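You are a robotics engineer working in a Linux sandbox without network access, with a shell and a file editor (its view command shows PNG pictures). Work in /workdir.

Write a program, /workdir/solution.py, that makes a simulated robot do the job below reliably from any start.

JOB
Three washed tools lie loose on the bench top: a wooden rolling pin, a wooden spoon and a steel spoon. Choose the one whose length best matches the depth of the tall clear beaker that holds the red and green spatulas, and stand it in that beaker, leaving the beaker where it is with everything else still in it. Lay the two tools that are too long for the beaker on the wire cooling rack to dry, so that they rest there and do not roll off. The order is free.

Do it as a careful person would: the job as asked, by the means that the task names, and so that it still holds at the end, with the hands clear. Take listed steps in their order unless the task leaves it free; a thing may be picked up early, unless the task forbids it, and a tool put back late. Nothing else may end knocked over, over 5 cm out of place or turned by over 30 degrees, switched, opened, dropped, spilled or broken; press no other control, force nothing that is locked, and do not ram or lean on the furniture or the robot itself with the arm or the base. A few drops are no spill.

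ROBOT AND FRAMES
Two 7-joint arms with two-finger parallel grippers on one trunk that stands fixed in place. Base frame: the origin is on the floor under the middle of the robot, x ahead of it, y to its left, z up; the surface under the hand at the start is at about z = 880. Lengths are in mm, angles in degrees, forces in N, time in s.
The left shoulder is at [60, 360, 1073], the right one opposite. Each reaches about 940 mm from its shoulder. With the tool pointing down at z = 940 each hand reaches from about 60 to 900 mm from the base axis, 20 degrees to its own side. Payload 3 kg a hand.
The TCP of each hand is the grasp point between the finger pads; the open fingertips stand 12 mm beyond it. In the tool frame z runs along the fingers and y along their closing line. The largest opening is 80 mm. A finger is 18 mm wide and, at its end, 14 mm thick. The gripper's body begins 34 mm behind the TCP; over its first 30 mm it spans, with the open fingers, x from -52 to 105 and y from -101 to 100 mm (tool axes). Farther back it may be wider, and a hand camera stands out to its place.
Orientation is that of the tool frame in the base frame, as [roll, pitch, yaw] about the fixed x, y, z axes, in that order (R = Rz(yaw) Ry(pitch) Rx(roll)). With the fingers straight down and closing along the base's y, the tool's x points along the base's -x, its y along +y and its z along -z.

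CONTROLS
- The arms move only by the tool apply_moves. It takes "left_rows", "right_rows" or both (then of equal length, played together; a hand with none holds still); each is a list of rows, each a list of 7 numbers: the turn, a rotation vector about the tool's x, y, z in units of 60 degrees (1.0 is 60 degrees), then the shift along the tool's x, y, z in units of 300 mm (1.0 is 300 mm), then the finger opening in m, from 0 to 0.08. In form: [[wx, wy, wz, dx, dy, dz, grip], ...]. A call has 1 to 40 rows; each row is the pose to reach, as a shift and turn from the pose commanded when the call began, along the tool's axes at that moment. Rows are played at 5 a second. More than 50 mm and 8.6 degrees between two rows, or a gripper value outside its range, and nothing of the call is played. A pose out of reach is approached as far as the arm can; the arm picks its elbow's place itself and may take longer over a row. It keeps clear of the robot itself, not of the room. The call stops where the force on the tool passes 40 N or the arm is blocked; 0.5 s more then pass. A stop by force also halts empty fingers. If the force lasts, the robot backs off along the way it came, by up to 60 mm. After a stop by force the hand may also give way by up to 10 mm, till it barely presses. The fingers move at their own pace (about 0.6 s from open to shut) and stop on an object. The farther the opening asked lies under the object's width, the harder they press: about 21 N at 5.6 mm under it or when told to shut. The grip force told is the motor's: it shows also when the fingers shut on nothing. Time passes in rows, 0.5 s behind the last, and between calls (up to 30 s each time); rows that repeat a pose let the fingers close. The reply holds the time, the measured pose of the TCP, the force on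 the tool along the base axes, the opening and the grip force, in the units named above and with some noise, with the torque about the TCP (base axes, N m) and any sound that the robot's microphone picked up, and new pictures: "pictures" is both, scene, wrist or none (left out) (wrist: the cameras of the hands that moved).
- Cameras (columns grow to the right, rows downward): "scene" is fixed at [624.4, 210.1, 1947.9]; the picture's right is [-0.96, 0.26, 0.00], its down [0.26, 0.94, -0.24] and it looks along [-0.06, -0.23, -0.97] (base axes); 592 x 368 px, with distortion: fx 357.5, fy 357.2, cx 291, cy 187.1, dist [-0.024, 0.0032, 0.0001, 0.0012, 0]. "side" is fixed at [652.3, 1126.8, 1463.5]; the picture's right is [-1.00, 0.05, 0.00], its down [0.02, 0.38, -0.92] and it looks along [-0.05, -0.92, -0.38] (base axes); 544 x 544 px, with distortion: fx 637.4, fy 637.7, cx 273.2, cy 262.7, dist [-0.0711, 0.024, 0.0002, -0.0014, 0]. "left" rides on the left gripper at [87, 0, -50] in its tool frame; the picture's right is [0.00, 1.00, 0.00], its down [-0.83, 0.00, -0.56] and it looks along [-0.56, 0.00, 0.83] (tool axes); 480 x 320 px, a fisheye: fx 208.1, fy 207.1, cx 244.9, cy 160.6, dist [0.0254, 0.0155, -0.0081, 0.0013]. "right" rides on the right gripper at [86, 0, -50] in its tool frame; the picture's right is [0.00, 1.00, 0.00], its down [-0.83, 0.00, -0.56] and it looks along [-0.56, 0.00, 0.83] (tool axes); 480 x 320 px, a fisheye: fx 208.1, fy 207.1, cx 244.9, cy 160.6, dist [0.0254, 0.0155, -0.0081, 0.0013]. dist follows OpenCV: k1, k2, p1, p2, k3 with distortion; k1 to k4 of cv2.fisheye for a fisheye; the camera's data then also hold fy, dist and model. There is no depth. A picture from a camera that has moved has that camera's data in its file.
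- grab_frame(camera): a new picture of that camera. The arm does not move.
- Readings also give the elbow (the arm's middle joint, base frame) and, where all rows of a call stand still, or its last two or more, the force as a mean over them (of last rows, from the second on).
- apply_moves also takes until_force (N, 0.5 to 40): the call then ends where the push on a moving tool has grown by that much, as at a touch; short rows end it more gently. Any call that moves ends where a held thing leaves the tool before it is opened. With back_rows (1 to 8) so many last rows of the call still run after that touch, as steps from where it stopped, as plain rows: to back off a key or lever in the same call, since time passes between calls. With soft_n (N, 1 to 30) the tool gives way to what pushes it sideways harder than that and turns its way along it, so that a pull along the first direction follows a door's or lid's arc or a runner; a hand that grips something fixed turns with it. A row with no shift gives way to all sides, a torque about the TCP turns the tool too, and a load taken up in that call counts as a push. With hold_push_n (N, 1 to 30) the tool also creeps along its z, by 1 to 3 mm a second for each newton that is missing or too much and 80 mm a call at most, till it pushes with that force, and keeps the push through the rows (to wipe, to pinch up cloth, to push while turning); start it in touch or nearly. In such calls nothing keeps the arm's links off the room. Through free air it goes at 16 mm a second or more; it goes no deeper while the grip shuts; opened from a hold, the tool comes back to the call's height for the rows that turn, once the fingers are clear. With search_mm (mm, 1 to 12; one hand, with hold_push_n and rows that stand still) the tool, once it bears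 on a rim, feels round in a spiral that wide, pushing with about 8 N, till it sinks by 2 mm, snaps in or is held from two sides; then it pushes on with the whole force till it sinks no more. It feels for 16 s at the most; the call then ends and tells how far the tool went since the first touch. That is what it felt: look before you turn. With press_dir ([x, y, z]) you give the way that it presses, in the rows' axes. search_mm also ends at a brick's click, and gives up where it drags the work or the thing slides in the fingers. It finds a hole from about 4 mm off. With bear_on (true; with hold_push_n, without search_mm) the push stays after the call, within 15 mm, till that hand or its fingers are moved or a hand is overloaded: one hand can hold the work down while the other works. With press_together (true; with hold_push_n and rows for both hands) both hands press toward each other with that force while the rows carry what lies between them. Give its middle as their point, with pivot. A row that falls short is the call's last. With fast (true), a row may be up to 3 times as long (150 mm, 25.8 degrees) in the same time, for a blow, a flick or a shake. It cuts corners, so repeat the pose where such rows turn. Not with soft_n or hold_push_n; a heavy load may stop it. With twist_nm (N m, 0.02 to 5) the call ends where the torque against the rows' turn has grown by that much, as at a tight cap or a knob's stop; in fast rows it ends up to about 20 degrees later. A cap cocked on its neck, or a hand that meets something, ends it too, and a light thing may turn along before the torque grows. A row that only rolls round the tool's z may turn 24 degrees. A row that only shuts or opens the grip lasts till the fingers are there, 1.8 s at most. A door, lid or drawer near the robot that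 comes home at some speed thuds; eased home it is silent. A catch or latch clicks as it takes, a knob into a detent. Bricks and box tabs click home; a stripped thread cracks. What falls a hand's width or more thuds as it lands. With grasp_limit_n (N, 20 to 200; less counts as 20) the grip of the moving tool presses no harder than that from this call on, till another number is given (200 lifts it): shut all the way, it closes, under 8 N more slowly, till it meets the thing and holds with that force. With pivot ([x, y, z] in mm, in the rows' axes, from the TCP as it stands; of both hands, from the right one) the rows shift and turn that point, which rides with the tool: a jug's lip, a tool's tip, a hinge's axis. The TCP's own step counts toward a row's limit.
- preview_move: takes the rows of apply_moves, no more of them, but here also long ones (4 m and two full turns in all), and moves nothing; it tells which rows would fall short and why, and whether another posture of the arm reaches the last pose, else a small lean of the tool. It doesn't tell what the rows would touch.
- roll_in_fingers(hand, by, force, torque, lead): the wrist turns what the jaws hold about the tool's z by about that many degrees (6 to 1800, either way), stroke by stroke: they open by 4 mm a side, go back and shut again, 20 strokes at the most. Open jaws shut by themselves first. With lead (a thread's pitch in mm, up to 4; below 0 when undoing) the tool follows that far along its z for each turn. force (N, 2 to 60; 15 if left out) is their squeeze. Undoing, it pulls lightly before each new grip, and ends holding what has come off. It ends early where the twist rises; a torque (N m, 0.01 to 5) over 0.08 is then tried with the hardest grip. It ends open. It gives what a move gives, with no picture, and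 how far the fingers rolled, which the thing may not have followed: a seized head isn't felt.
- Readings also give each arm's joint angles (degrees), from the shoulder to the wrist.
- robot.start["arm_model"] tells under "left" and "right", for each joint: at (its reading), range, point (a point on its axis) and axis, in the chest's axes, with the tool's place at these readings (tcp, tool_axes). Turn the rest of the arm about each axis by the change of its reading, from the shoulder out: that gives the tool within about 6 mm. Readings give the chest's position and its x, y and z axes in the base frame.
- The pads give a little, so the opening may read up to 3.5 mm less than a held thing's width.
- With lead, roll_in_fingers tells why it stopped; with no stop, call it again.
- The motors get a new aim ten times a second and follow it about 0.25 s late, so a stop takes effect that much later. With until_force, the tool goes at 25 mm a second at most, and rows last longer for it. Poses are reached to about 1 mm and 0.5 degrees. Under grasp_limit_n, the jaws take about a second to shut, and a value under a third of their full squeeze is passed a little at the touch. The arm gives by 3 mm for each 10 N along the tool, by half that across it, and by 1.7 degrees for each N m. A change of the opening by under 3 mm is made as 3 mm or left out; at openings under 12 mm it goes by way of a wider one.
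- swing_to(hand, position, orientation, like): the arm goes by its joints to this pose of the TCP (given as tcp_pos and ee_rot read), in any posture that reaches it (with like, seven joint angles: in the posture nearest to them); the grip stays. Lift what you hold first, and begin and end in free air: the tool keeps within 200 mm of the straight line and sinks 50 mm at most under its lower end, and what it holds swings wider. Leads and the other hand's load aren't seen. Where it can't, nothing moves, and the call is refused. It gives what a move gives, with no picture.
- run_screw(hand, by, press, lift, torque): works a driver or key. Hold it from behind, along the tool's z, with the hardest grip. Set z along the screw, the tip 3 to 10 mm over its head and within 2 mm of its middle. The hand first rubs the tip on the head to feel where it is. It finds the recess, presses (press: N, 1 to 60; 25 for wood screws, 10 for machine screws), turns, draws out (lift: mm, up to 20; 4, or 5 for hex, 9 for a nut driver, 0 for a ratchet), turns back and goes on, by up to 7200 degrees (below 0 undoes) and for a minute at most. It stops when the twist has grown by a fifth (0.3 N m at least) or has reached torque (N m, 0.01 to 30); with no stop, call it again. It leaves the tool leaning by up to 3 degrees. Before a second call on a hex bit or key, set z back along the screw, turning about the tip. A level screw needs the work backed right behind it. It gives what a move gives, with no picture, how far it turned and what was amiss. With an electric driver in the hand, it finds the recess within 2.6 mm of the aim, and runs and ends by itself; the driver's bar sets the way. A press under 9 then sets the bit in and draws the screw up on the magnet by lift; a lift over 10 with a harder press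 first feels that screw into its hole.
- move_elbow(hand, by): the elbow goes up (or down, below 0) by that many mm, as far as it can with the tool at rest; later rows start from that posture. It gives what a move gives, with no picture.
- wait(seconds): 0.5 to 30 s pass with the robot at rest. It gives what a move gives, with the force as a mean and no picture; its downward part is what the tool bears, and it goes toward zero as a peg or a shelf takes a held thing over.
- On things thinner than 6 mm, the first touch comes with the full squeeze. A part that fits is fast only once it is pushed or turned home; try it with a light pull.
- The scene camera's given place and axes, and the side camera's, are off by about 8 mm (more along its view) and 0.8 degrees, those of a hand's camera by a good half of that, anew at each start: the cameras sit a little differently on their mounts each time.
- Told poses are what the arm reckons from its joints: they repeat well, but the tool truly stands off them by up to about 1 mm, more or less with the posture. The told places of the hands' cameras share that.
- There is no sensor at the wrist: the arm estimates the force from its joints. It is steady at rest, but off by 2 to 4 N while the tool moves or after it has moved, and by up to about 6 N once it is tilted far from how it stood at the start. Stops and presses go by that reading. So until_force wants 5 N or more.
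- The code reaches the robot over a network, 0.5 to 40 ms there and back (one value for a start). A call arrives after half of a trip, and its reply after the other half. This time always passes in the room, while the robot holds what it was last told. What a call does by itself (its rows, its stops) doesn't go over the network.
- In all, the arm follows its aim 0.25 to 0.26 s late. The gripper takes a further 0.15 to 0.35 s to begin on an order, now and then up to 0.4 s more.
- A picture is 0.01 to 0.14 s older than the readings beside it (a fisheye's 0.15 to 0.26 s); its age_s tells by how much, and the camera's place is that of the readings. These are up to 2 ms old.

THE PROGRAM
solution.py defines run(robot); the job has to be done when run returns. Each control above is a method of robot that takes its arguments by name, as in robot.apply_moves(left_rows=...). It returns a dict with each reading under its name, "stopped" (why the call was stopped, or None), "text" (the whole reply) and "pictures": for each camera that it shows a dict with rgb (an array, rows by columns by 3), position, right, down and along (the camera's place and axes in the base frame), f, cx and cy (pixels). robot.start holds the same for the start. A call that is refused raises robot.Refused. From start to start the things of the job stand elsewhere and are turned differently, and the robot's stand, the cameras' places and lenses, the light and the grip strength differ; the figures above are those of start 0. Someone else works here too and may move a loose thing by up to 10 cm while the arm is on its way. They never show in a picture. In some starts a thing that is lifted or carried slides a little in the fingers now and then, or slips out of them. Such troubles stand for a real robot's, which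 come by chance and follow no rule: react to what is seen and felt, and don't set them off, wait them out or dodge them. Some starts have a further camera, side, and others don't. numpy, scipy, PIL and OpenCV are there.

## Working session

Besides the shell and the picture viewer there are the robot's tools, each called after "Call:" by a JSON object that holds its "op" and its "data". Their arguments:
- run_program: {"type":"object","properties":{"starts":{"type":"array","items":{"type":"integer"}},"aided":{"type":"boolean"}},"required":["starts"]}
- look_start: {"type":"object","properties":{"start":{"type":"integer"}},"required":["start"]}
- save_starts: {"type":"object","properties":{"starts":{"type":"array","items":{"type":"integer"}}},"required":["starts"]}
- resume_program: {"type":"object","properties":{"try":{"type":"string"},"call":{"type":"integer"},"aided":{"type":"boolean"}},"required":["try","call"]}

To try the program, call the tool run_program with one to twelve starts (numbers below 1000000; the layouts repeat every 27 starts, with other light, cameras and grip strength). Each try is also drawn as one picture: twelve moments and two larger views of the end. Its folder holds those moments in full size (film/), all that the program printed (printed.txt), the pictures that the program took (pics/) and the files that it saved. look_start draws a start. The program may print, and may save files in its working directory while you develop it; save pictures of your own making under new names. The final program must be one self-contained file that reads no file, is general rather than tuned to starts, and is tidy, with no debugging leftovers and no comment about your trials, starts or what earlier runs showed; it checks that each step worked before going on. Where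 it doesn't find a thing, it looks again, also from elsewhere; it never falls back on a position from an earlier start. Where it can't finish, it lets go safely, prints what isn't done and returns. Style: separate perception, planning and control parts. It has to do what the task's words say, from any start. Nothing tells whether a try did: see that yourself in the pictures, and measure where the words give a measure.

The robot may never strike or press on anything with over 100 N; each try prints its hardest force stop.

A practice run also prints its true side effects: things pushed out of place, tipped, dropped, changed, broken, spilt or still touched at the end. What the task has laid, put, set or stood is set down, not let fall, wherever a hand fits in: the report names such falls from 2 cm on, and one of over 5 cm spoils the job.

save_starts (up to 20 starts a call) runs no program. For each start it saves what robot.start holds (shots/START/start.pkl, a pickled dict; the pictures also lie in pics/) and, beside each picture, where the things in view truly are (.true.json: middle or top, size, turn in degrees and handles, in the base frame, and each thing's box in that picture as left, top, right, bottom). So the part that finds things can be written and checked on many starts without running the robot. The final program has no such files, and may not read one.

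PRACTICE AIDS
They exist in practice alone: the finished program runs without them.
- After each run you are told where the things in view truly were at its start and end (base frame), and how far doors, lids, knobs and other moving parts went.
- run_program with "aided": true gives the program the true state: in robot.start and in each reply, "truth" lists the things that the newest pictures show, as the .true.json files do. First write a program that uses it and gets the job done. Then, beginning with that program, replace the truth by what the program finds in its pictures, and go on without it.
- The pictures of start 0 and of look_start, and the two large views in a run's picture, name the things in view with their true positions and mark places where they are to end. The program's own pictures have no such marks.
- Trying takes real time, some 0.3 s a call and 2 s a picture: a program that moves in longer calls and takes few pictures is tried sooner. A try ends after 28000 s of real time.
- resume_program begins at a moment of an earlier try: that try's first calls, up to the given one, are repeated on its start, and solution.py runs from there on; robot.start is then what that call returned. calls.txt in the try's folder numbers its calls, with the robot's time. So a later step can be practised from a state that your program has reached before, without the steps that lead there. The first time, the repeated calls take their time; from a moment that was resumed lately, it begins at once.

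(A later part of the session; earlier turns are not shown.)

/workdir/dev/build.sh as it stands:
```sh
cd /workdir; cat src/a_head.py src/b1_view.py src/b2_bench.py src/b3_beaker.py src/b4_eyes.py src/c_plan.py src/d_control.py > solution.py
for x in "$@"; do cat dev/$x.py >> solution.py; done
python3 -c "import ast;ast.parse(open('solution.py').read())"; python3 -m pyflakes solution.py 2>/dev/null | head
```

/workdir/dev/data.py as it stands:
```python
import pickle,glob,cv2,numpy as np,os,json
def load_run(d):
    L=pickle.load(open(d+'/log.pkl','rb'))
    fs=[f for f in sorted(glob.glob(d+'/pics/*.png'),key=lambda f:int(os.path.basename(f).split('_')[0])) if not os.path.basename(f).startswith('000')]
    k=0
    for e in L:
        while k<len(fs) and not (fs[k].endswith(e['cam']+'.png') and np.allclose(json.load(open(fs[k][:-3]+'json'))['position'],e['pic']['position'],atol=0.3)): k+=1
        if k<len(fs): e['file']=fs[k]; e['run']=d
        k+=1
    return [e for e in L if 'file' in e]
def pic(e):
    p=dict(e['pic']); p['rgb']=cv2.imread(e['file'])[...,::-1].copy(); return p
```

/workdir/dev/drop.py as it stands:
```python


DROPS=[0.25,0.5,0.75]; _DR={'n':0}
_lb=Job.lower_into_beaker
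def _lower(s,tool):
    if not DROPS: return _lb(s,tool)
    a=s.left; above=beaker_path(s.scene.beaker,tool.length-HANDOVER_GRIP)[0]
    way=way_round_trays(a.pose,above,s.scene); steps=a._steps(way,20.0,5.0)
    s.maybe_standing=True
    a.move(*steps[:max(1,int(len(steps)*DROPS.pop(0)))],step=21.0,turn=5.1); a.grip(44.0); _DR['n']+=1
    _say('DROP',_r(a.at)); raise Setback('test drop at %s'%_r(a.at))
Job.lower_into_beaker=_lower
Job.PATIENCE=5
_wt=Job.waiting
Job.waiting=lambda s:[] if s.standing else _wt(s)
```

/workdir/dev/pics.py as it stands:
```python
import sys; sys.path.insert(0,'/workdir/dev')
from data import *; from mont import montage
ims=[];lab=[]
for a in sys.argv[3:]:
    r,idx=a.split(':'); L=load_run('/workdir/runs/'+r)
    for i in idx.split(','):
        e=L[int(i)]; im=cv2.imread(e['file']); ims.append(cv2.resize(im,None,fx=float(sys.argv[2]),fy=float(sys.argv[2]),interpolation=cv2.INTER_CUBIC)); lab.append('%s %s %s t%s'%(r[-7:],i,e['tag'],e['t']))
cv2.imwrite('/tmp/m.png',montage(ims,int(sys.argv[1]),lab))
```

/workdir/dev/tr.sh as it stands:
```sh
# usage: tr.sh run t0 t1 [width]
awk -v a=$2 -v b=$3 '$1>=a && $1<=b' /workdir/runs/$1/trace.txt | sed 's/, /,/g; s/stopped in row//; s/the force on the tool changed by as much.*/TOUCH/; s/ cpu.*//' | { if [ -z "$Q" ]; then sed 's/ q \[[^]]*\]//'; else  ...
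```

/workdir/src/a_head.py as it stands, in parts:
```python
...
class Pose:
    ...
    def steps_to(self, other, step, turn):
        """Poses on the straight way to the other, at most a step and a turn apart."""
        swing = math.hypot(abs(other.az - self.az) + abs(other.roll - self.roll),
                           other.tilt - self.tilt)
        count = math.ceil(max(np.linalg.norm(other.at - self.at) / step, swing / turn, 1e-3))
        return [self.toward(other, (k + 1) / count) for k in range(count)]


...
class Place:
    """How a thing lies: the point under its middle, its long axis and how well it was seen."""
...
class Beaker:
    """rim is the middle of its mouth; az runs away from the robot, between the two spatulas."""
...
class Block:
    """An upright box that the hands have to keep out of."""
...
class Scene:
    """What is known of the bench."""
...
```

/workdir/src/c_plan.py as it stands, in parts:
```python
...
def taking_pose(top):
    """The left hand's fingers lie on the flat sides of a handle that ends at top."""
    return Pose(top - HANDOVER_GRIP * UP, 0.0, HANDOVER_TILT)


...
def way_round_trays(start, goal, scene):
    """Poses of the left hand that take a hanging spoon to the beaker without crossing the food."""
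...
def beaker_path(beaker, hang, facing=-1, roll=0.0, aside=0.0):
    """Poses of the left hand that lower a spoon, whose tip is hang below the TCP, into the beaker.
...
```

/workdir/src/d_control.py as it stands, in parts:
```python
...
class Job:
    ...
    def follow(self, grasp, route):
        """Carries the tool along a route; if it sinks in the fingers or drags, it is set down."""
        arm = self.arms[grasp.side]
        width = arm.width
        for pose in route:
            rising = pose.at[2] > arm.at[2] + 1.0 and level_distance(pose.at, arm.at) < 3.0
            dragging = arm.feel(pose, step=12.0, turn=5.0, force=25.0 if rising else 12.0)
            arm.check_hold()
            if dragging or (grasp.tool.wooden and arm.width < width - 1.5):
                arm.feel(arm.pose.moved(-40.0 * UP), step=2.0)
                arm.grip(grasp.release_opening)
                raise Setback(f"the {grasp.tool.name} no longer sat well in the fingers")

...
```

```bash
cd /workdir && python3 dev/rep.py 026 && Q=1 sh dev/tr.sh 026_start114 55 150 220
```

```text
5 spot0.56 bk38.4/0.67[2.0,-1.7] bk36.2/0.64[2.8,-1.6] Gr6.0 dn14 T? ste~5.4 Gr5.6 up0.60 Gl2.4 up0.94 new0.89 Gr55.2 dn22 Gr10.0 dn15 X6
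9 spot0.57 bk36.9/0.67[1.4,-0.7] bk31.0/0.60[-0.7,-1.0] T? Gr6.1 up0.55 Gl2.7 up0.91 new0.63 Gr55.1 dn22 Gr9.9 Gr9.9 dn14 X0
13 spot0.64 bk33.0/0.71[0.7,-0.3] bk32.9/0.65[1.3,-0.3] T? ste~5.6 Gr5.2 up0.67 Gl2.5 up0.93 new0.61 Gr55.2 dn14 Gr9.8 dn15 X0
20 spot0.68 bk38.9/0.67[-0.3,-1.8] bk35.0/0.59[0.4,-1.8] ste~51.6 ste~19.3 Gr5.2 up0.63 Gl2.5 up0.95 new0.72 Gr55.4 dn14 Gr10.3 dn14 X3
114 spot0.60 bk35.8/0.66[0.9,-3.3] bk34.0/0.63[0.7,-3.5] T? Gr5.8 up0.58 Gl2.5 new0.11 new0.06 Gr5.8 up0.59 Gl2.3 up0.92 new0.55 Gr55.3 dn24 Gr10.1 dn14 X0
115 spot0.63 bk38.7/0.70[-1.0,-1.6] bk37.4/0.62[2.9,-0.3] T? ste~7.3 Gr5.9 up0.53 Gl2.5 up0.91 low5 new0.75 rol~7.3 Gr55.2 rol~6.5 Gr55.2 rol~6.2 Gr55.2 dn19 woo~6.2 Gr10.1 dn13 X0
57.1 S r [520,-175,1080] [-3,2,0,138,88,92,-140] w 5.8
58.1 M hand_over r [520,-176,1080] 90 90 0 e [0,-1,0] q [-3,2,0,138,87,92,-140] F [3,3,0] w 5.8 
61.2 M hand_over l [418,-166,1271] 0 52 0 e [-1,0,1] q [23,0,43,101,-53,65,85] F [-3,-2,1] w 43.9 
62.5 M hand_over l [477,-166,1195] 0 52 0 e [0,1,0] q [22,8,40,104,-62,58,91] F [-2,-1,1] w 43.9 
62.5 L 14 l hand_over
62.5 E upright top [0.0,7.5,100.8] tip [0.0,2.8,-88.2] facing -1 s 0.58
64.5 M hand_over l [520,-168,1162] 0 52 0 e [0,0,0] q [23,15,38,101,-68,56,93] F [-2,-1,3] w 43.9 
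66.5 G l 0.0 w 2.5
68.2 G r 30.0 w 29.9
69.7 M hand_over r [520,-216,1080] 90 90 0 e [0,0,0] q [-6,2,-3,137,83,96,-140] F [2,5,-1] w 29.9 
71.0 M hand_over r [520,-286,1140] 90 90 0 e [0,0,0] q [-10,-2,-8,133,77,104,-133] F [3,5,1] w 29.9 
72.3 M lower_into_beaker l [860,217,1251] 34 63 0 e [-268,-366,-88] q [20,20,35,94,-69,52,88] F [-1,0,0] w 0.0  4 (left hand): the held thing left the tool; the commanded pose is now the measured one
74.4 M withdraw_left l [544,-149,1210] 0 52 0 e [0,0,0] q [20,12,37,98,-63,55,85] F [-2,0,0] w 0.0 
77.5 M withdraw_left l [560,274,1270] 0 10 0 e [0,0,1] q [5,-15,5,108,0,77,10] F [-2,0,-1] w 79.9 
81.8 M withdraw_right r [450,-316,1220] 0 -10 0 e [0,0,0] q [-46,-32,39,118,18,98,-12] F [0,3,1] w 29.9 
83.9 M look_into_beaker l [775,171,1218] 34 42 0 e [0,0,-2] q [13,20,11,81,-44,61,72] F [-2,2,1] w 79.9 
85.2 M look_into_beaker l [790,177,1103] 36 55 0 e [0,0,1] q [18,24,4,92,-67,50,97] F [-3,0,1] w 79.9 
85.2 L 15 l look_into_beaker
85.2 E newcomer False 0.11
86.9 M look_into_beaker l [773,227,1098] 11 57 0 e [0,0,0] q [9,16,0,106,-84,16,95] F [-3,0,0] w 79.9 
86.9 L 16 l look_into_beaker
86.9 E newcomer False 0.06
88.5 M look_into_beaker l [775,171,1218] 34 42 0 e [0,0,0] q [14,20,9,82,-43,60,72] F [-2,0,0] w 79.9 
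90.6 M go_home l [560,274,1270] 0 10 0 e [-1,0,0] q [5,-16,4,109,-1,76,10] F [-4,-3,1] w 79.9 
92.1 M go_home r [335,-226,1260] 0 -4 0 e [0,0,0] q [-35,-55,32,126,26,108,-9] F [-2,3,1] w 79.9 
94.0 S r [335,-226,1260] [6,-43,12,127,9,98,16] w 79.9
94.0 L 17 l overlook
94.0 L 18 r overlook
96.7 M overlook r [680,-226,1230] 0 2 0 e [0,1,0] q [2,14,12,78,-3,87,14] F [-1,0,0] w 79.9 
96.7 L 19 r overlook
96.7 E rack True [786,-174,880] yaw 90 p 0 s 0.38 err [4.3,-3.8,0.2]
96.7 E tools True rol [435,-397,880] yaw 161 p 0 s 0.80 err [0.7,-5.2,-0.6] | woo [296,-117,880] yaw 244 p 0 s 0.74 err [3.8,1.3,0.6] | ste [579,-54,880] yaw 265 p 0 s 0.57 err [8.9,-1.4,1.0]
107.3 M inspect r [578,-59,1014] 85 -12 0 e [0,1,0] q [11,17,24,105,-18,68,-42] F [0,1,3] w 35.6 
107.3 L 20 r inspect
107.3 E track ste moved 2.6 [581,-49,880] yaw 264 p 0 s 0.67 err [4.2,0.5,0.3]
108.8 M aim r [580,-55,936] 84 0 0 e [0,-1,0] q [7,21,25,114,-12,48,-46] F [0,1,1] w 35.6 
108.8 L 21 r aim
108.8 E track ste moved 0.9 [580,-50,880] yaw 264 p 0 s 0.67 err [5.4,-0.3,0.2]
109.8 M pick r [580,-55,928] 84 0 0 e [0,1,-1] q [7,21,24,115,-12,46,-46] F [1,1,0] w 35.6 
111.7 M pick r [580,-55,900] 84 0 0 e [0,0,0] q [8,24,23,115,-14,43,-45] F [-1,1,2] w 35.6 
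113.2 M pick r [580,-55,894] 84 0 0 e [0,0,0] q [8,24,23,116,-14,42,-44] F [-2,2,3] w 35.6 
114.9 G r 0.0 w 5.8
117.2 M stand_in_beaker l [775,171,1218] 34 42 0 e [-1,0,0] q [13,20,10,82,-44,60,72] F [-2,-2,1] w 79.9 
117.2 L 22 l stand_in_beaker
117.2 E beaker_in_place True [890.7,249.5,1052.7] r 53.9 az 34.0 s 0.63 err [0.7,-3.5]
119.3 M withdraw_left l [741,149,1272] 34 42 0 e [1,0,0] q [15,16,12,79,-42,67,70] F [-2,-1,2] w 79.9 
121.6 M withdraw_left l [560,274,1270] 0 10 0 e [0,-1,1] q [6,-15,3,108,-1,77,10] F [1,-3,-1] w 79.9 
123.5 M hand_over r [580,-55,970] 84 0 0 e [0,0,-1] q [6,18,25,113,-10,52,-48] F [-1,3,-1] w 5.8 
125.4 M hand_over r [520,-176,1060] 90 0 0 e [-1,0,0] q [-1,-9,22,130,4,58,-72] F [0,2,0] w 5.6 
128.2 S r [520,-176,1080] [-5,2,2,138,87,92,-140] w 5.4
129.1 M hand_over r [520,-176,1080] 90 90 0 e [0,0,0] q [-5,2,2,138,88,92,-140] F [2,3,1] w 5.4 
132.3 M hand_over l [418,-166,1271] 0 52 0 e [0,0,-2] q [7,1,60,101,-54,65,85] F [-2,0,2] w 43.9 
133.7 M hand_over l [477,-166,1195] 0 52 0 e [0,-1,-1] q [6,12,60,103,-67,62,93] F [-2,0,3] w 43.9 
133.7 L 23 l hand_over
133.7 E upright top [0.0,14.2,108.9] tip [0.0,1.2,-80.1] facing -1 s 0.59
135.7 M hand_over l [520,-161,1170] 0 52 0 e [0,0,1] q [7,17,56,101,-73,60,93] F [-3,0,1] w 43.9 
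137.3 G l 0.0 w 2.3
139.1 G r 30.0 w 30.2
140.6 M hand_over r [520,-216,1080] 90 90 0 e [0,0,1] q [-8,2,-1,137,83,96,-140] F [2,5,0] w 30.2 
141.9 M hand_over r [520,-286,1140] 90 90 0 e [0,0,0] q [-12,-2,-6,133,78,103,-132] F [3,6,0] w 30.2 
149.5 M lower_into_beaker l [860,217,1251] 34 63 0 e [0,0,0] q [-6,34,36,69,-81,62,82] F [-3,-2,2] w 2.3 
149.5 L 24 l lower_into_beaker
149.5 E upright top [-3.6,-1.1,18.7] tip [36.3,4.2,-166.9] facing -1 s 0.92
```

```bash
cd /workdir && sed -i 's/^DROPS=.*; _DR/DROPS=[0.35,0.55,0.72]; _DR/' dev/drop.py && sh dev/build.sh log drop && python3 - <<'E'
import sys; sys.path.insert(0,'dev')
from lib import *
for e,xs in((13,0),(63,0),(63,50),(163,0),(263,0),(13,50)):
    sc=Scene(); p=Place(np.array([487+xs,e+226+230.,880]),1.0)
    sc.trays=[Block(p,654,911,906),Block(p,654-80,911-80,955)]
    sc.beaker=Beaker(np.array([890.+xs,e+190,1052]),54.5,35.0,(np.array([0,0,1130.]),),1.0)
    st=taking_pose(np.array([520,sc.left_edge-232,1181.]))
    ab=beaker_path(sc.beaker,170)[0]
    w=way_round_trays(st,ab,sc)
    steps=[q for a,b in zip([st]+w,w) for q in a.steps_to(b,20,5)]
    print(e,xs,round(sc.left_edge),[(np.round(q.at).tolist(),round(q.az)) for q in w],len(steps),[np.round(steps[int(len(steps)*s)-1].at).tolist() for s in(.35,.55,.72)])
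E
```

```text
13 0 14 [([762.0, -151.0, 1162.0], 0), ([852.0, 4.0, 1250.0], -1), ([860.0, 170.0, 1250.0], 35)] 32 [[725.0, -161.0, 1162.0], [798.0, -89.0, 1197.0], [852.0, 4.0, 1250.0]]
63 0 64 [([762.0, -101.0, 1162.0], 0), ([852.0, 54.0, 1250.0], 0), ([860.0, 220.0, 1250.0], 35)] 32 [[725.0, -111.0, 1162.0], [798.0, -39.0, 1197.0], [852.0, 54.0, 1250.0]]
63 50 64 [([812.0, -101.0, 1162.0], 0), ([883.0, 61.0, 1250.0], -7), ([909.0, 221.0, 1250.0], 33)] 34 [[734.0, -119.0, 1162.0], [833.0, -52.0, 1188.0], [876.0, 45.0, 1241.0]]
163 0 164 [([762.0, -1.0, 1162.0], 0), ([852.0, 154.0, 1250.0], 0), ([860.0, 320.0, 1250.0], 35)] 32 [[725.0, -11.0, 1162.0], [798.0, 61.0, 1197.0], [852.0, 154.0, 1250.0]]
263 0 264 [([762.0, 99.0, 1162.0], 0), ([852.0, 254.0, 1250.0], 0), ([860.0, 420.0, 1250.0], 35)] 32 [[725.0, 89.0, 1162.0], [798.0, 161.0, 1197.0], [852.0, 254.0, 1250.0]]
13 50 14 [([804.0, -145.0, 1162.0], -17), ([865.0, 20.0, 1250.0], -7), ([907.0, 174.0, 1250.0], 26)] 33 [[728.0, -165.0, 1162.0], [822.0, -96.0, 1188.0], [853.0, -13.0, 1232.0]]
```

Call:
{"op": "run_program", "data": {"starts": [0,1,3,5,20,23], "aided": true}}

```text
start 0: the program ran to its end; ended at 791 s after 339 calls; force stops 0; side effects: none; picture: runs/027_start0/film.png
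truly, at the start (base frame, mm): spoon middle [450.0, -45.0, 889.0], turned -90.0 degrees; beaker top [890.0, 253.0, 884.0], turned -90.0 degrees; rolling pin middle [492.0, -436.0, 908.0], turned -9.0 degrees; rack top [739.0, -159.0, 898.0], turned -20.0 degrees; wooden spoon middle [343.0, -118.0, 888.0], turned -98.0 degrees; raw croissant middle [686.0, 148.0, 908.0]; raw croissant middle [573.0, 271.0, 908.0]; raw croissant middle [476.0, 164.0, 907.0]; large baking tray middle [486.0, 289.0, 893.0], turned 1.0 degrees; stiff baking liner middle [486.0, 289.0, 882.0], turned 1.0 degrees; spatula middle [866.0, 285.0, 1008.0], turned -60.0 degrees; raw croissant middle [410.0, 295.0, 909.0]; raw croissant middle [664.0, 414.0, 911.0]; spatula middle [911.0, 220.0, 1008.0], turned 122.0 degrees; raw croissant middle [503.0, 410.0, 907.0]; tool beaker middle [890.0, 253.0, 966.0], turned -90.0 degrees
truly, at the end (base frame, mm): spoon middle [741.0, -183.0, 904.0], turned 87.0 degrees; beaker top [890.0, 253.0, 884.0], turned -90.0 degrees; rolling pin middle [734.0, -165.0, 928.0], turned -22.0 degrees; rack top [739.0, -159.0, 898.0], turned -20.0 degrees; wooden spoon middle [708.0, -242.0, 910.0], turned 159.0 degrees; raw croissant middle [573.0, 271.0, 908.0]; raw croissant middle [476.0, 164.0, 907.0]; raw croissant middle [503.0, 410.0, 907.0]; large baking tray middle [486.0, 289.0, 893.0], turned 1.0 degrees; raw croissant middle [410.0, 295.0, 909.0]; stiff baking liner middle [486.0, 289.0, 882.0], turned 1.0 degrees; raw croissant middle [664.0, 414.0, 911.0]; raw croissant middle [686.0, 148.0, 908.0]; spatula middle [866.0, 285.0, 1008.0], turned -60.0 degrees
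truly, parts that move: oven temperature dial turns from 0 (shut) to 260 (open) degrees: 0 at the start, 0 to 0 on the way, 0 at the end
Setback: test drop at [725, -108, 1160]
Setback: the steel spoon is not where it seemed to be
Setback: the steel spoon is not where it seemed to be
Setback: it slipped out of the right hand
Setback: 409.4 withdraw_right the held thing left the tool
Setback: the steel spoon is not where it seemed to be
Setback: no grasp on the steel spoon is in reach
Setback: no grasp on the steel spoon is in reach
Setback: a tool is nowhere in view
Not done: the steel spoon is not known to be in its place.
time 791.5

start 1: the program ran to its end; ended at 721 s after 376 calls; force stops 0; side effects: none; picture: runs/027_start1/film.png
truly, at the start (base frame, mm): spoon middle [340.0, -125.0, 889.0], turned 91.0 degrees; beaker top [890.0, 203.0, 884.0], turned -90.0 degrees; rolling pin middle [415.0, -410.0, 908.0], turned 6.0 degrees; rack top [790.0, -220.0, 898.0], turned -90.0 degrees; wooden spoon middle [388.0, -288.0, 888.0], turned 177.0 degrees; raw croissant middle [476.0, 114.0, 907.0]; raw croissant middle [686.0, 98.0, 908.0]; raw croissant middle [573.0, 221.0, 908.0]; raw croissant middle [410.0, 245.0, 909.0]; large baking tray middle [486.0, 239.0, 893.0], turned 1.0 degrees; stiff baking liner middle [486.0, 239.0, 882.0], turned 1.0 degrees; raw croissant middle [503.0, 360.0, 907.0]
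truly, at the end (base frame, mm): spoon middle [817.0, 11.0, 899.0], turned -108.0 degrees; beaker top [890.0, 203.0, 884.0], turned -90.0 degrees; rolling pin middle [791.0, -215.0, 926.0], turned 89.0 degrees; rack top [787.0, -220.0, 898.0], turned -90.0 degrees; wooden spoon middle [690.0, -243.0, 906.0], turned 89.0 degrees; raw croissant middle [573.0, 221.0, 908.0]; raw croissant middle [503.0, 360.0, 907.0]; large baking tray middle [486.0, 239.0, 893.0], turned 1.0 degrees; raw croissant middle [476.0, 114.0, 907.0]; raw croissant middle [410.0, 245.0, 909.0]; stiff baking liner middle [486.0, 239.0, 882.0], turned 1.0 degrees; raw croissant middle [664.0, 364.0, 911.0]; raw croissant middle [686.0, 98.0, 908.0]; spatula middle [866.0, 235.0, 1008.0], turned -60.0 degrees
truly, parts that move: oven temperature dial turns from 0 (shut) to 260 (open) degrees: 0 at the start, 0 to 0 on the way, 0 at the end
Setback: test drop at [707, -158, 1169]
Setback: test drop at [794, -87, 1192]
Setback: the steel spoon does not keep still
Setback: a tool is nowhere in view
Setback: the steel spoon does not keep still
Not done: the steel spoon is not known to be in its place.
time 721.0

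start 3: the program ran to its end; ended at 611 s after 272 calls; force stops 0; side effects: none; picture: runs/027_start3/film.png
truly, at the start (base frame, mm): spoon middle [450.0, 55.0, 889.0], turned -90.0 degrees; beaker top [890.0, 353.0, 884.0], turned -90.0 degrees; rolling pin middle [455.0, -253.0, 908.0], turned -90.0 degrees; rack top [754.0, -123.0, 898.0], turned -73.0 degrees; wooden spoon middle [400.0, -12.0, 888.0], turned -90.0 degrees; raw croissant middle [686.0, 248.0, 908.0]; raw croissant middle [476.0, 264.0, 907.0]; raw croissant middle [573.0, 371.0, 908.0]; large baking tray middle [486.0, 389.0, 893.0], turned 1.0 degrees; stiff baking liner middle [486.0, 389.0, 882.0], turned 1.0 degrees; spatula middle [866.0, 385.0, 1008.0], turned -60.0 degrees; raw croissant middle [410.0, 395.0, 909.0]; spatula middle [911.0, 320.0, 1008.0], turned 122.0 degrees; tool beaker middle [890.0, 353.0, 966.0], turned -90.0 degrees; bowl scraper middle [891.0, 352.0, 938.0], turned 32.0 degrees; raw croissant middle [664.0, 514.0, 911.0]
truly, at the end (base frame, mm): spoon middle [720.0, 91.0, 923.0], turned -90.0 degrees; beaker top [890.0, 353.0, 884.0], turned -90.0 degrees; rolling pin middle [765.0, -114.0, 929.0], turned -73.0 degrees; rack top [754.0, -123.0, 898.0], turned -73.0 degrees; wooden spoon middle [682.0, -142.0, 906.0], turned 108.0 degrees; raw croissant middle [573.0, 371.0, 908.0]; raw croissant middle [476.0, 264.0, 907.0]; raw croissant middle [503.0, 510.0, 907.0]; large baking tray middle [486.0, 389.0, 893.0], turned 1.0 degrees; raw croissant middle [410.0, 395.0, 909.0]; stiff baking liner middle [486.0, 389.0, 882.0], turned 1.0 degrees; raw croissant middle [664.0, 514.0, 911.0]; raw croissant middle [686.0,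 248.0, 908.0]; spatula middle [866.0, 385.0, 1008.0], turned -60.0 degrees
truly, parts that move: oven temperature dial turns from 0 (shut) to 260 (open) degrees: 0 at the start, 0 to 0 on the way, 0 at the end
Setback: test drop at [730, -10, 1160]
Setback: 275.2 follow the held thing left the tool
Setback: no grasp on the steel spoon is in reach
Setback: a tool is nowhere in view
Setback: the steel spoon is not where it seemed to be
Not done: the steel spoon is not known to be in its place.
time 610.5

start 5: the program ran to its end; ended at 948 s after 582 calls; force stops 0; side effects: none; picture: runs/027_start5/film.png
truly, at the start (base frame, mm): spoon middle [359.0, -226.0, 889.0], turned 6.0 degrees; beaker top [940.0, 253.0, 884.0], turned -90.0 degrees; rolling pin middle [577.0, -501.0, 908.0], turned -2.0 degrees; rack top [875.0, -223.0, 898.0], turned 98.0 degrees; wooden spoon middle [605.0, -233.0, 888.0], turned -91.0 degrees; raw croissant middle [526.0, 164.0, 907.0]; raw croissant middle [623.0, 271.0, 908.0]; raw croissant middle [736.0, 148.0, 908.0]; raw croissant middle [460.0, 295.0, 909.0]; large baking tray middle [536.0, 289.0, 893.0], turned 1.0 degrees; stiff baking liner middle [536.0, 289.0, 882.0], turned 1.0 degrees; raw croissant middle [553.0, 410.0, 907.0]; raw croissant middle [714.0, 414.0, 911.0]; oven temperature dial middle [339.0, -755.0, 884.0], turned to 0.0 degrees (shut 0.0, open 260.0); spatula middle [916.0, 285.0, 1008.0], turned -60.0 degrees
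truly, at the end (base frame, mm): spoon middle [879.0, 138.0, 889.0], turned -96.0 degrees; beaker top [940.0, 253.0, 884.0], turned -90.0 degrees; rolling pin middle [906.0, -218.0, 926.0], turned 97.0 degrees; rack top [875.0, -223.0, 898.0], turned 98.0 degrees; wooden spoon middle [801.0, -232.0, 906.0], turned -83.0 degrees; raw croissant middle [623.0, 271.0, 908.0]; raw croissant middle [460.0, 295.0, 909.0]; raw croissant middle [526.0, 164.0, 907.0]; large baking tray middle [536.0, 289.0, 893.0], turned 1.0 degrees; raw croissant middle [553.0, 410.0, 907.0]; stiff baking liner middle [536.0, 289.0, 882.0], turned 1.0 degrees; raw croissant middle [714.0, 414.0, 911.0]; raw croissant middle [736.0, 148.0, 908.0]
truly, parts that move: oven temperature dial turns from 0 (shut) to 260 (open) degrees: 0 at the start, 0 to 0 on the way, 0 at the end
Setback: 111.4 hand_over the held thing left the tool
Setback: test drop at [729, -124, 1171]
Setback: test drop at [827, -62, 1199]
Setback: 579.9 follow the held thing left the tool
Setback: test drop at [870, 37, 1244]
Setback: the steel spoon is not where it seemed to be
Setback: 740.7 withdraw_right the arm was blocked
Setback: no grasp on the steel spoon is in reach
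Setback: the steel spoon is not where it seemed to be
Setback: 881.6 withdraw_right the arm was blocked
Setback: a tool is nowhere in view
Not done: the steel spoon is not known to be in its place.
time 947.7

start 20: the program ran to its end; ended at 677 s after 311 calls; force stops 0; side effects: dessert spoon is still touched; picture: runs/027_start20/film.png
truly, at the start (base frame, mm): spoon middle [450.0, 155.0, 889.0], turned -90.0 degrees; beaker top [890.0, 453.0, 884.0], turned -90.0 degrees; rolling pin middle [595.0, -242.0, 908.0], turned -178.0 degrees; rack top [723.0, -20.0, 898.0], turned 176.0 degrees; wooden spoon middle [291.0, -41.0, 888.0], turned -124.0 degrees; raw croissant middle [476.0, 364.0, 907.0]; raw croissant middle [686.0, 348.0, 908.0]; cooling rack middle [723.0, -20.0, 889.0], turned 176.0 degrees; raw croissant middle [573.0, 471.0, 908.0]; large baking tray middle [487.0, 489.0, 893.0], turned 1.0 degrees; stiff baking liner middle [487.0, 489.0, 882.0], turned 1.0 degrees; raw croissant middle [410.0, 494.0, 909.0]; spatula middle [866.0, 485.0, 1008.0], turned -60.0 degrees; mouldy bun middle [924.0, -301.0, 898.0]; spatula middle [911.0, 420.0, 1008.0], turned 122.0 degrees; raw croissant middle [503.0, 610.0, 907.0]
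truly, at the end (base frame, mm): spoon middle [532.0, 514.0, 1243.0], turned 172.0 degrees; beaker top [890.0, 453.0, 884.0], turned -90.0 degrees; rolling pin middle [726.0, -15.0, 926.0], turned 176.0 degrees; rack top [723.0, -24.0, 898.0], turned 177.0 degrees; wooden spoon middle [716.0, -114.0, 906.0], turned 176.0 degrees; raw croissant middle [573.0, 471.0, 908.0]; raw croissant middle [476.0, 364.0, 907.0]; raw croissant middle [503.0, 610.0, 907.0]; large baking tray middle [487.0, 489.0, 893.0], turned 1.0 degrees; raw croissant middle [410.0, 494.0, 909.0]; stiff baking liner middle [487.0, 489.0, 882.0], turned 1.0 degrees; raw croissant middle [665.0, 614.0, 911.0]; raw croissant middle [686.0, 348.0, 908.0]; spatula middle [866.0, 485.0, 1008.0], turned -60.0 degrees; cooling rack middle [723.0, -24.0, 889.0], turned 177.0 degrees
truly, parts that move: oven temperature dial turns from 0 (shut) to 260 (open) degrees: 0 at the start, 0 to 0 on the way, 0 at the end
Setback: test drop at [729, 90, 1161]
Setback: the fingers did not shut on the steel spoon
Setback: the steel spoon is not where it seemed to be
Setback: the steel spoon is not where it seemed to be
Setback: the steel spoon is not where it seemed to be
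Setback: a tool is nowhere in view
Not done: the steel spoon is not known to be in its place.
time 676.7

start 23: the program ran to its end; ended at 1901 s after 706 calls; force stops 0; side effects: spoon tipped; picture: runs/027_start23/film.png
truly, at the start (base frame, mm): spoon middle [500.0, 5.0, 889.0], turned -90.0 degrees; beaker top [940.0, 303.0, 884.0], turned -90.0 degrees; rolling pin middle [312.0, -296.0, 908.0], turned -88.0 degrees; rack top [794.0, -115.0, 898.0], turned 155.0 degrees; wooden spoon middle [450.0, -63.0, 888.0], turned -90.0 degrees; raw croissant middle [526.0, 214.0, 907.0]; raw croissant middle [736.0, 198.0, 908.0]; raw croissant middle [623.0, 321.0, 908.0]; large baking tray middle [537.0, 339.0, 893.0], turned 1.0 degrees; raw croissant middle [460.0, 344.0, 909.0]; stiff baking liner middle [537.0, 339.0, 882.0], turned 1.0 degrees; cooling rack middle [794.0, -115.0, 889.0], turned 155.0 degrees; raw croissant middle [553.0, 460.0, 907.0]; spatula middle [916.0, 335.0, 1008.0], turned -60.0 degrees
truly, at the end (base frame, mm): spoon middle [719.0, 76.0, 909.0], turned -75.0 degrees; beaker top [940.0, 303.0, 884.0], turned -90.0 degrees; rolling pin middle [811.0, -91.0, 926.0], turned -28.0 degrees; rack top [817.0, -91.0, 898.0], turned 152.0 degrees; wooden spoon middle [779.0, -161.0, 903.0], turned -28.0 degrees; raw croissant middle [623.0, 321.0, 908.0]; raw croissant middle [460.0, 344.0, 909.0]; raw croissant middle [526.0, 214.0, 907.0]; large baking tray middle [537.0, 339.0, 893.0], turned 1.0 degrees; raw croissant middle [553.0, 460.0, 907.0]; stiff baking liner middle [537.0, 339.0, 882.0], turned 1.0 degrees; raw croissant middle [715.0, 464.0, 911.0]; raw croissant middle [736.0, 198.0, 908.0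]
truly, parts that move: oven temperature dial turns from 0 (shut) to 260 (open) degrees: 0 at the start, 0 to 0 on the way, 0 at the end
Setback: 56.0 hand_over the held thing left the tool
Setback: stopped (right hand): the held thing left the tool; the commanded pose is now the measured one
Setback: the fingers did not shut on the steel spoon
Setback: the fingers did not shut on the steel spoon
Setback: 407.5 follow the held thing left the tool
Setback: no grasp on the rolling pin is in reach
Setback: the steel spoon does not keep still
Setback: the steel spoon is not where it seemed to be
Setback: the fingers did not shut on the wooden spoon
Setback: 828.0 follow the held thing left the tool
Setback: test drop at [742, -62, 1152]
Setback: no grasp on the steel spoon is in reach
Setback: no grasp on the steel spoon is in reach
Setback: no grasp on the steel spoon is in reach
Setback: no grasp on the steel spoon is in reach
Setback: no grasp on the steel spoon is in reach
Not done: the steel spoon is not known to be in its place.
time 1901.2
```

```bash
cd /workdir && for d in runs/01[2-9]_* runs/02[0-6]_*; do if grep -q "left the tool\|slipped\|sat well" $d/printed.txt 2>/dev/null; then echo "$d: $(grep 'left the tool\|slipped\|sat well' $d/printed.txt | sed 's/Setback: //; s/the held thing left the tool/LEFT/; s/; the commanded.*//; s/no longer sat well in the fingers/SANK/' | tr '\n' '|' | cut -c1-220)"; fi; done; ls -d runs/01[2-9]_* runs/02[0-6]_* | wc -l
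```

```text
runs/014_start5: 105.5 stand_in_beaker LEFT|
runs/015_start11: 110.1 hand_over LEFT|
runs/015_start12: 227.3 carry LEFT|283.6 carry LEFT|
runs/015_start2: 217.5 hand_over LEFT|
runs/015_start9: 81.1 stand_in_beaker LEFT|465.4 carry LEFT|555.4 carry LEFT|
runs/017_start12: 225.9 hand_over LEFT|333.8 hand_over LEFT|
runs/017_start21: 273.6 hand_over LEFT|583.3 hand_over LEFT|
runs/018_start23: 94.2 hand_over LEFT|139.6 hand_over LEFT|960.9 carry LEFT|
runs/019_start45: 95.8 hand_over LEFT|271.0 carry LEFT|
runs/019_start51: 44.2 hand_over LEFT|80.6 hand_over LEFT|stopped (right hand): LEFT|214.9 carry LEFT|275.8 carry LEFT|
runs/020_start59: 252.3 carry LEFT|290.8 carry LEFT|326.1 carry LEFT|
runs/020_start62: 213.1 carry LEFT|
runs/021_start51: 40.5 hand_over LEFT|142.2 stand_in_beaker LEFT|
runs/021_start62: stopped (right hand): LEFT|
runs/022_start23: the rolling pin SANK|210.3 follow LEFT|
runs/022_start45: 128.9 stand_in_beaker LEFT|
runs/022_start51: 65.2 stand_in_beaker LEFT|
runs/022_start59: 284.4 follow LEFT|
runs/023_start23: 108.3 hand_over LEFT|151.2 hand_over LEFT|335.1 follow LEFT|
runs/023_start5: 102.5 hand_over LEFT|162.1 stand_in_beaker LEFT|359.6 stand_in_beaker LEFT|465.7 hand_over LEFT|
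runs/023_start59: 140.7 hand_over LEFT|262.5 follow LEFT|303.9 follow LEFT|349.3 follow LEFT|391.1 hand_over LEFT|
runs/023_start62: 59.8 hand_over LEFT|130.9 stand_in_beaker LEFT|
runs/023_start77: 159.8 follow LEFT|
runs/023_start9: 78.0 stand_in_beaker LEFT|177.5 hand_over LEFT|222.1 hand_over LEFT|388.0 follow LEFT|
runs/024_start104: stopped (right hand): LEFT|stopped (right hand): LEFT|stopped (right hand): LEFT|
runs/024_start107: the rolling pin SANK|
runs/024_start108: stopped in row 6 (right hand): LEFT|stopped in row 3 (right hand): LEFT|stopped in row 16 (right hand): LEFT|
runs/024_start110: stopped in row 4 (right hand): LEFT|stopped in row 9 (right hand): LEFT|
runs/025_start114: stopped in row 7 (left hand): LEFT|stopped in row 4 (right hand): LEFT|stopped in row 16 (right hand): LEFT|stopped in row 10 (right hand): LEFT|
runs/025_start115: stopped in row 9 (left hand): LEFT|stopped in row 8 (right hand): LEFT|stopped in row 5 (right hand): LEFT|
runs/026_start114: 72.3 lower_into_beaker LEFT|
runs/026_start115: the rolling pin SANK|the rolling pin SANK|
runs/026_start9: 210.1 follow LEFT|
104
```

```bash
cd /workdir && head -c 1500 runs/026_start114/calls.txt; echo; grep -n "left the tool" runs/025_start11[45]/calls.txt | cut -c1-400; ls runs/026_start114
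```

```text
1 2.4 s apply_moves
2 2.4 s grab_frame
3 4.0 s apply_moves
4 4.0 s grab_frame
5 6.0 s apply_moves
6 6.0 s grab_frame
7 8.0 s apply_moves
8 8.0 s grab_frame
9 9.7 s apply_moves
10 9.7 s grab_frame
11 11.1 s apply_moves
12 11.1 s grab_frame
13 12.6 s apply_moves
14 12.6 s grab_frame
15 14.1 s apply_moves
16 16.4 s apply_moves
17 18.2 s apply_moves
18 18.2 s grab_frame
19 18.2 s grab_frame
20 21.0 s apply_moves
21 21.1 s grab_frame
22 30.0 s apply_moves
23 30.0 s grab_frame
24 33.9 s preview_move
25 33.9 s preview_move
26 36.6 s apply_moves
27 36.6 s grab_frame
28 36.8 s preview_move
29 38.1 s apply_moves
30 38.1 s grab_frame
31 39.1 s apply_moves
32 41.0 s apply_moves
33 42.5 s apply_moves
34 44.2 s apply_moves
35 46.5 s apply_moves
36 46.5 s grab_frame
37 48.6 s apply_moves
38 50.9 s apply_moves
39 52.8 s apply_moves
40 54.3 s apply_moves
41 57.1 s swing_to
42 58.1 s apply_moves
43 61.2 s apply_moves
44 62.5 s apply_moves
45 62.5 s grab_frame
46 64.5 s apply_moves
47 66.5 s apply_moves
48 68.2 s apply_moves
49 69.7 s apply_moves
50 71.0 s apply_moves
51 72.3 s apply_moves
52 74.4 s apply_moves
53 77.5 s apply_moves
54 81.8 s apply_moves
55 83.9 s apply_moves
56 85.2 s apply_moves
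57 85.2 s grab_frame
58 86.9 s apply_moves
59 86.9 s grab_frame
60 88.5 s apply_moves
61 90.6 s apply_moves
62 92.1 s apply_moves
63 94.0 s swing_to
64 94.0 s grab_frame
65 94.0 s grab_frame
66 96.7 s apply_moves
67 96.7 s grab_frame
68 104.2 s preview_move
69 104.2 s preview_move
70 107.3 s apply_mov
calls.txt
film
film.png
log.pkl
pics
printed.txt
solution.py
trace.txt
```

```bash
cd /workdir && grep -n "DROP" runs/027_start20/trace.txt; sh dev/tr.sh 027_start20 70 200 200 | grep -v " L " | cut -c1-210 | tail -n +8 | head -60
```

```text
58:73.1 DROP [729, 90, 1161]
86.3 M look_into_beaker l [786,387,1101] 31 55 0 e [0,0,0] F [0,0,1] w 79.6 
86.3 E newcomer False 0.18
88.2 M look_into_beaker l [774,439,1096] 6 57 0 e [0,0,0] F [0,0,1] w 79.6 
88.2 E newcomer False 0.14
90.1 M look_into_beaker l [776,370,1218] 35 42 0 e [-1,0,1] F [0,0,0] w 79.6 
92.2 M go_home l [560,476,1270] 0 10 0 e [-1,-1,0] F [2,0,0] w 79.6 
93.7 S l [560,476,1270] [-24,-14,9,107,5,77,-16] w 79.6
95.2 M go_home r [335,-24,1260] 0 -4 0 e [0,0,0] F [-1,0,0] w 80.0 
97.3 S r [335,-25,1260] [27,-22,18,112,9,92,43] w 80.0
100.1 M overlook r [680,-24,1230] 0 2 0 e [0,0,1] F [0,-1,-1] w 80.0 
100.1 E rack True [723,-21,880] yaw 176 p 0 s 0.37 err [0.1,1.4,-0.3]
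100.1 E tools False rol [595,-243,880] yaw 1 p 0 s 0.82 err [-0.0,1.0,-0.5] | woo [294,-41,880] yaw 236 p 0 s 0.82 err [-1.7,2.0,-0.4] | ste [724,188,896] yaw 279 p -6 s 0.49 err [-1.0,7.5,0.8]
110.3 M overlook r [520,-34,1170] 0 -8 0 e [0,-1,-1] F [0,0,1] w 80.0 
110.3 E rack True [723,-22,880] yaw 176 p 0 s 0.40 err [0.1,1.8,-0.3]
110.3 E tools False rol [595,-243,880] yaw 1 p 0 s 0.82 err [-0.0,1.0,-0.5] | woo [294,-41,880] yaw 236 p 0 s 0.82 err [-1.7,2.0,-0.4] | ste [724,188,896] yaw 279 p -6 s 0.49 err [-1.0,7.5,0.8]
116.5 M overlook r [340,-174,1180] 0 -6 0 e [0,0,0] F [0,0,1] w 80.0 
116.5 E rack True [723,-22,880] yaw 176 p 0 s 0.39 err [-0.0,2.0,-0.2]
116.5 E tools False rol [595,-243,880] yaw 1 p 0 s 0.82 err [-0.0,1.0,-0.5] | woo [294,-41,880] yaw 236 p 0 s 0.82 err [-1.7,2.0,-0.4] | ste [724,188,896] yaw 279 p -6 s 0.49 err [-1.0,7.5,0.8]
123.4 M overlook r [330,126,1170] 0 -6 0 e [-1,0,0] F [0,0,0] w 80.0 
123.4 E rack True [723,-22,880] yaw 176 p 0 s 0.39 err [0.2,2.0,-0.3]
123.4 E tools False rol [595,-243,880] yaw 1 p 0 s 0.82 err [-0.0,1.0,-0.5] | woo [294,-41,880] yaw 236 p 0 s 0.82 err [-1.7,2.0,-0.4] | ste [724,188,896] yaw 279 p -6 s 0.49 err [-1.0,7.5,0.8]
131.8 M overlook r [680,-174,1160] 0 -4 0 e [0,0,-1] F [-2,-1,0] w 80.0 
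131.8 E rack True [723,-22,880] yaw 176 p 0 s 0.41 err [-0.1,2.0,-0.5]
131.8 E tools False rol [595,-243,880] yaw 1 p 0 s 0.82 err [-0.0,1.0,-0.5] | woo [294,-41,880] yaw 236 p 0 s 0.82 err [-1.7,2.0,-0.4] | ste [724,188,896] yaw 279 p -6 s 0.49 err [-1.0,7.5,0.8]
139.6 M overlook r [660,136,1160] 0 -4 0 e [6,-86,0] F [1,-2,1] w 80.0 the right hand fell short
139.6 E rack True [724,-22,880] yaw 176 p 0 s 0.44 err [-0.8,1.9,-0.3]
139.6 E tools False rol [595,-243,880] yaw 1 p 0 s 0.82 err [-0.0,1.0,-0.5] | woo [294,-41,880] yaw 236 p 0 s 0.82 err [-1.7,2.0,-0.4] | ste [724,188,896] yaw 279 p -6 s 0.49 err [-1.0,7.5,0.8]
139.6 E tools False rol [595,-243,880] yaw 1 p 0 s 0.82 err [-0.0,1.0,-0.5] | woo [294,-41,880] yaw 236 p 0 s 0.82 err [-1.7,2.0,-0.4] | ste [724,188,896] yaw 279 p -6 s 0.49 err [-1.0,7.5,0.8]
139.6 E dropped [722,189,896] yaw 279 p -6 s 0.45 err [-2.6,5.8,0.9] T [[717.0,186.0,910.0],-82.0,12]
139.6 X reachable_grasp r [725,171,907] 99 16 0
139.6 X reachable_grasp r [725,171,907] 99 6 0
139.6 X reachable_grasp r [725,171,907] 99 -4 0
139.6 X reachable_grasp r [725,171,907] 99 -14 0
155.6 M withdraw_right r [450,-114,1220] 0 -10 0 e [0,0,0] F [-1,0,0] w 80.0 
159.2 M inspect l [723,183,1027] 99 -12 0 e [-1,-1,-1] F [0,-1,0] w 35.1 
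159.2 E track ste moved 4.6 [719,185,896] yaw 279 p -6 s 0.60 err [1.4,1.7,1.3]
160.6 M withdraw_right r [450,-114,1220] 0 -10 0 e [0,-1,0] F [-1,0,0] w 80.0 
161.9 M aim l [721,174,949] 99 6 0 e [0,1,1] F [0,-1,0] w 35.1 
161.9 E track ste moved 0.2 [718,188,896] yaw 279 p -6 s 0.48 err [-2.2,1.6,1.1]
163.0 M pick l [721,175,941] 99 6 0 e [0,0,0] F [0,-1,1] w 35.1 
164.9 M pick l [720,178,913] 99 6 0 e [0,0,0] F [0,-1,0] w 35.1 
166.4 M pick l [720,178,907] 99 6 0 e [0,0,0] F [0,-1,1] w 35.1 
168.4 G l 0.0 w 0.0
170.1 G l 35.4 w 34.9
172.2 M withdraw_left l [721,172,977] 99 6 0 e [0,1,0] F [0,0,-2] w 34.9 
177.5 M withdraw_left l [560,476,1270] 0 10 0 e [0,0,0] F [1,0,-1] w 79.6 
178.4 M withdraw_right r [450,-114,1220] 0 -10 0 e [0,0,1] F [-2,-1,0] w 80.0 
179.3 M go_home l [560,476,1270] 0 10 0 e [0,0,0] F [1,0,-1] w 79.6 
180.9 S l [560,475,1270] [-24,-14,8,108,5,77,-16] w 79.6
182.4 M go_home r [335,-24,1260] 0 -4 0 e [-1,0,-1] F [0,-2,1] w 80.0 
185.0 M overlook r [680,-24,1230] 0 2 0 e [1,0,-1] F [-2,0,-1] w 80.0 
185.0 E rack True [721,-25,880] yaw 176 p 0 s 0.39 err [2.3,1.1,-1.0]
185.0 E tools False rol [595,-244,880] yaw 2 p 0 s 0.83 err [0.4,1.5,-0.5] | woo [294,-41,880] yaw 236 p 0 s 0.81 err [-1.7,2.2,-0.4]
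194.5 M overlook r [520,-34,1170] 0 -8 0 e [-1,0,1] F [1,0,2] w 80.0 
194.5 E rack True [722,-25,880] yaw 176 p 0 s 0.42 err [1.2,1.5,-0.9]
194.5 E tools False rol [595,-244,880] yaw 2 p 0 s 0.83 err [0.4,1.5,-0.5] | woo [294,-41,880] yaw 236 p 0 s 0.81 err [-1.7,2.2,-0.4]
```

```bash
cd /workdir && Q=1 sh dev/tr.sh 027_start5 690 790 220 | grep -v " L " | grep -v "E rack\|E tools" | head -50
```

```text
693.4 M overlook r [340,-376,1180] 0 -6 0 e [1,0,1] q [-7,-47,3,142,1,91,-5] F [2,-3,-1] w 79.8 
700.8 M overlook r [330,-76,1170] 0 -6 0 e [0,0,0] q [2,-34,33,130,21,85,27] F [1,-1,-1] w 79.8 
709.5 M overlook r [680,-376,1160] 0 -4 0 e [0,-1,-1] q [-15,14,15,87,-3,84,0] F [0,-1,0] w 79.8 
717.7 M overlook r [660,-66,1160] 0 -4 0 e [0,0,-1] q [6,26,26,72,-9,88,31] F [2,-1,0] w 79.8 
717.7 E dropped [264,-442,880] yaw 274 p 0 s 0.47 err [641.6,-551.2,9.9] T [[879.0,138.0,889.0],-96.0,17]
717.7 X reachable_grasp r [265,-459,895] 94 -10 0
717.7 X reachable_grasp r [264,-447,896] 94 -20 0
717.7 X reachable_grasp r [265,-460,895] 94 10 0
717.7 X reachable_grasp r [265,-459,894] 94 0 0
735.1 M inspect r [269,-506,1014] -86 -12 0 e [-2,2,-2] q [-35,-49,-6,168,5,69,46] F [2,-1,-1] w 67.8 
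735.1 E track ste moved inf [264,-442,880] yaw 274 p 0 s 0.47 err [641.6,-551.2,9.9]
736.9 M inspect r [269,-506,1014] -86 0 0 e [1,0,1] q [-36,-55,1,172,1,63,51] F [1,0,-1] w 67.8 
736.9 E track ste moved inf [264,-442,880] yaw 274 p 0 s 0.47 err [641.6,-551.2,9.9]
738.8 M inspect r [288,-546,1014] -86 -20 -8 e [0,0,0] q [-36,-29,-8,154,5,75,43] F [1,0,-2] w 67.8 
738.8 E track ste moved inf [264,-442,880] yaw 274 p 0 s 0.47 err [641.6,-551.2,9.9]
740.7 M withdraw_right r [298,-569,1079] -86 -20 -8 e [-8,16,-39] q [-36,-30,-8,150,4,79,44] F [1,0,-2] w 67.8  5 (right hand): the arm was blocked; the commanded pose is now the measured one
741.6 M go_home l [560,274,1270] 0 10 0 e [0,0,0] q [21,-15,-9,109,-5,77,13] F [0,-3,0] w 80.0 
744.9 M go_home r [335,-226,1260] 0 -4 0 e [1,0,-1] q [2,-43,14,127,11,99,13] F [2,-2,-1] w 79.8 
747.5 M overlook r [680,-226,1230] 0 2 0 e [0,0,0] q [-2,14,16,78,-4,87,15] F [2,-1,0] w 79.8 
756.5 M overlook r [520,-236,1170] 0 -8 0 e [-1,-1,0] q [-3,-11,15,114,5,84,11] F [2,0,0] w 79.8 
762.4 M overlook r [340,-376,1180] 0 -6 0 e [1,0,0] q [-8,-47,3,142,2,91,-6] F [2,-2,0] w 79.8 
770.3 M overlook r [330,-76,1170] 0 -6 0 e [0,1,0] q [1,-35,34,130,22,86,27] F [2,-1,-1] w 79.8 
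778.9 M overlook r [680,-376,1160] 0 -4 0 e [1,-1,-1] q [-15,14,16,87,-4,84,1] F [1,-1,1] w 79.8 
787.6 M overlook r [660,-66,1160] 0 -4 0 e [0,1,1] q [5,26,28,72,-10,88,32] F [2,-4,1] w 79.8 
787.6 E dropped [822,86,934] yaw 342 p -44 s 0.36 err [57.4,-51.5,77.7] T [[879.0,138.0,889.0],-96.0,17]
787.6 X reachable_grasp r [842,80,932] 162 24 0
787.6 X reachable_grasp r [834,82,939] 162 34 0
```

```bash
cd /workdir && sh dev/tr.sh 027_start20 155 190 200 | grep " L "; python3 dev/pics.py 3 1.2 027_start20:25,26,27
```

```text
159.2 L 24 l inspect
161.9 L 25 l aim
182.4 L 26 l overlook
182.4 L 27 r overlook
185.0 L 28 r overlook
```

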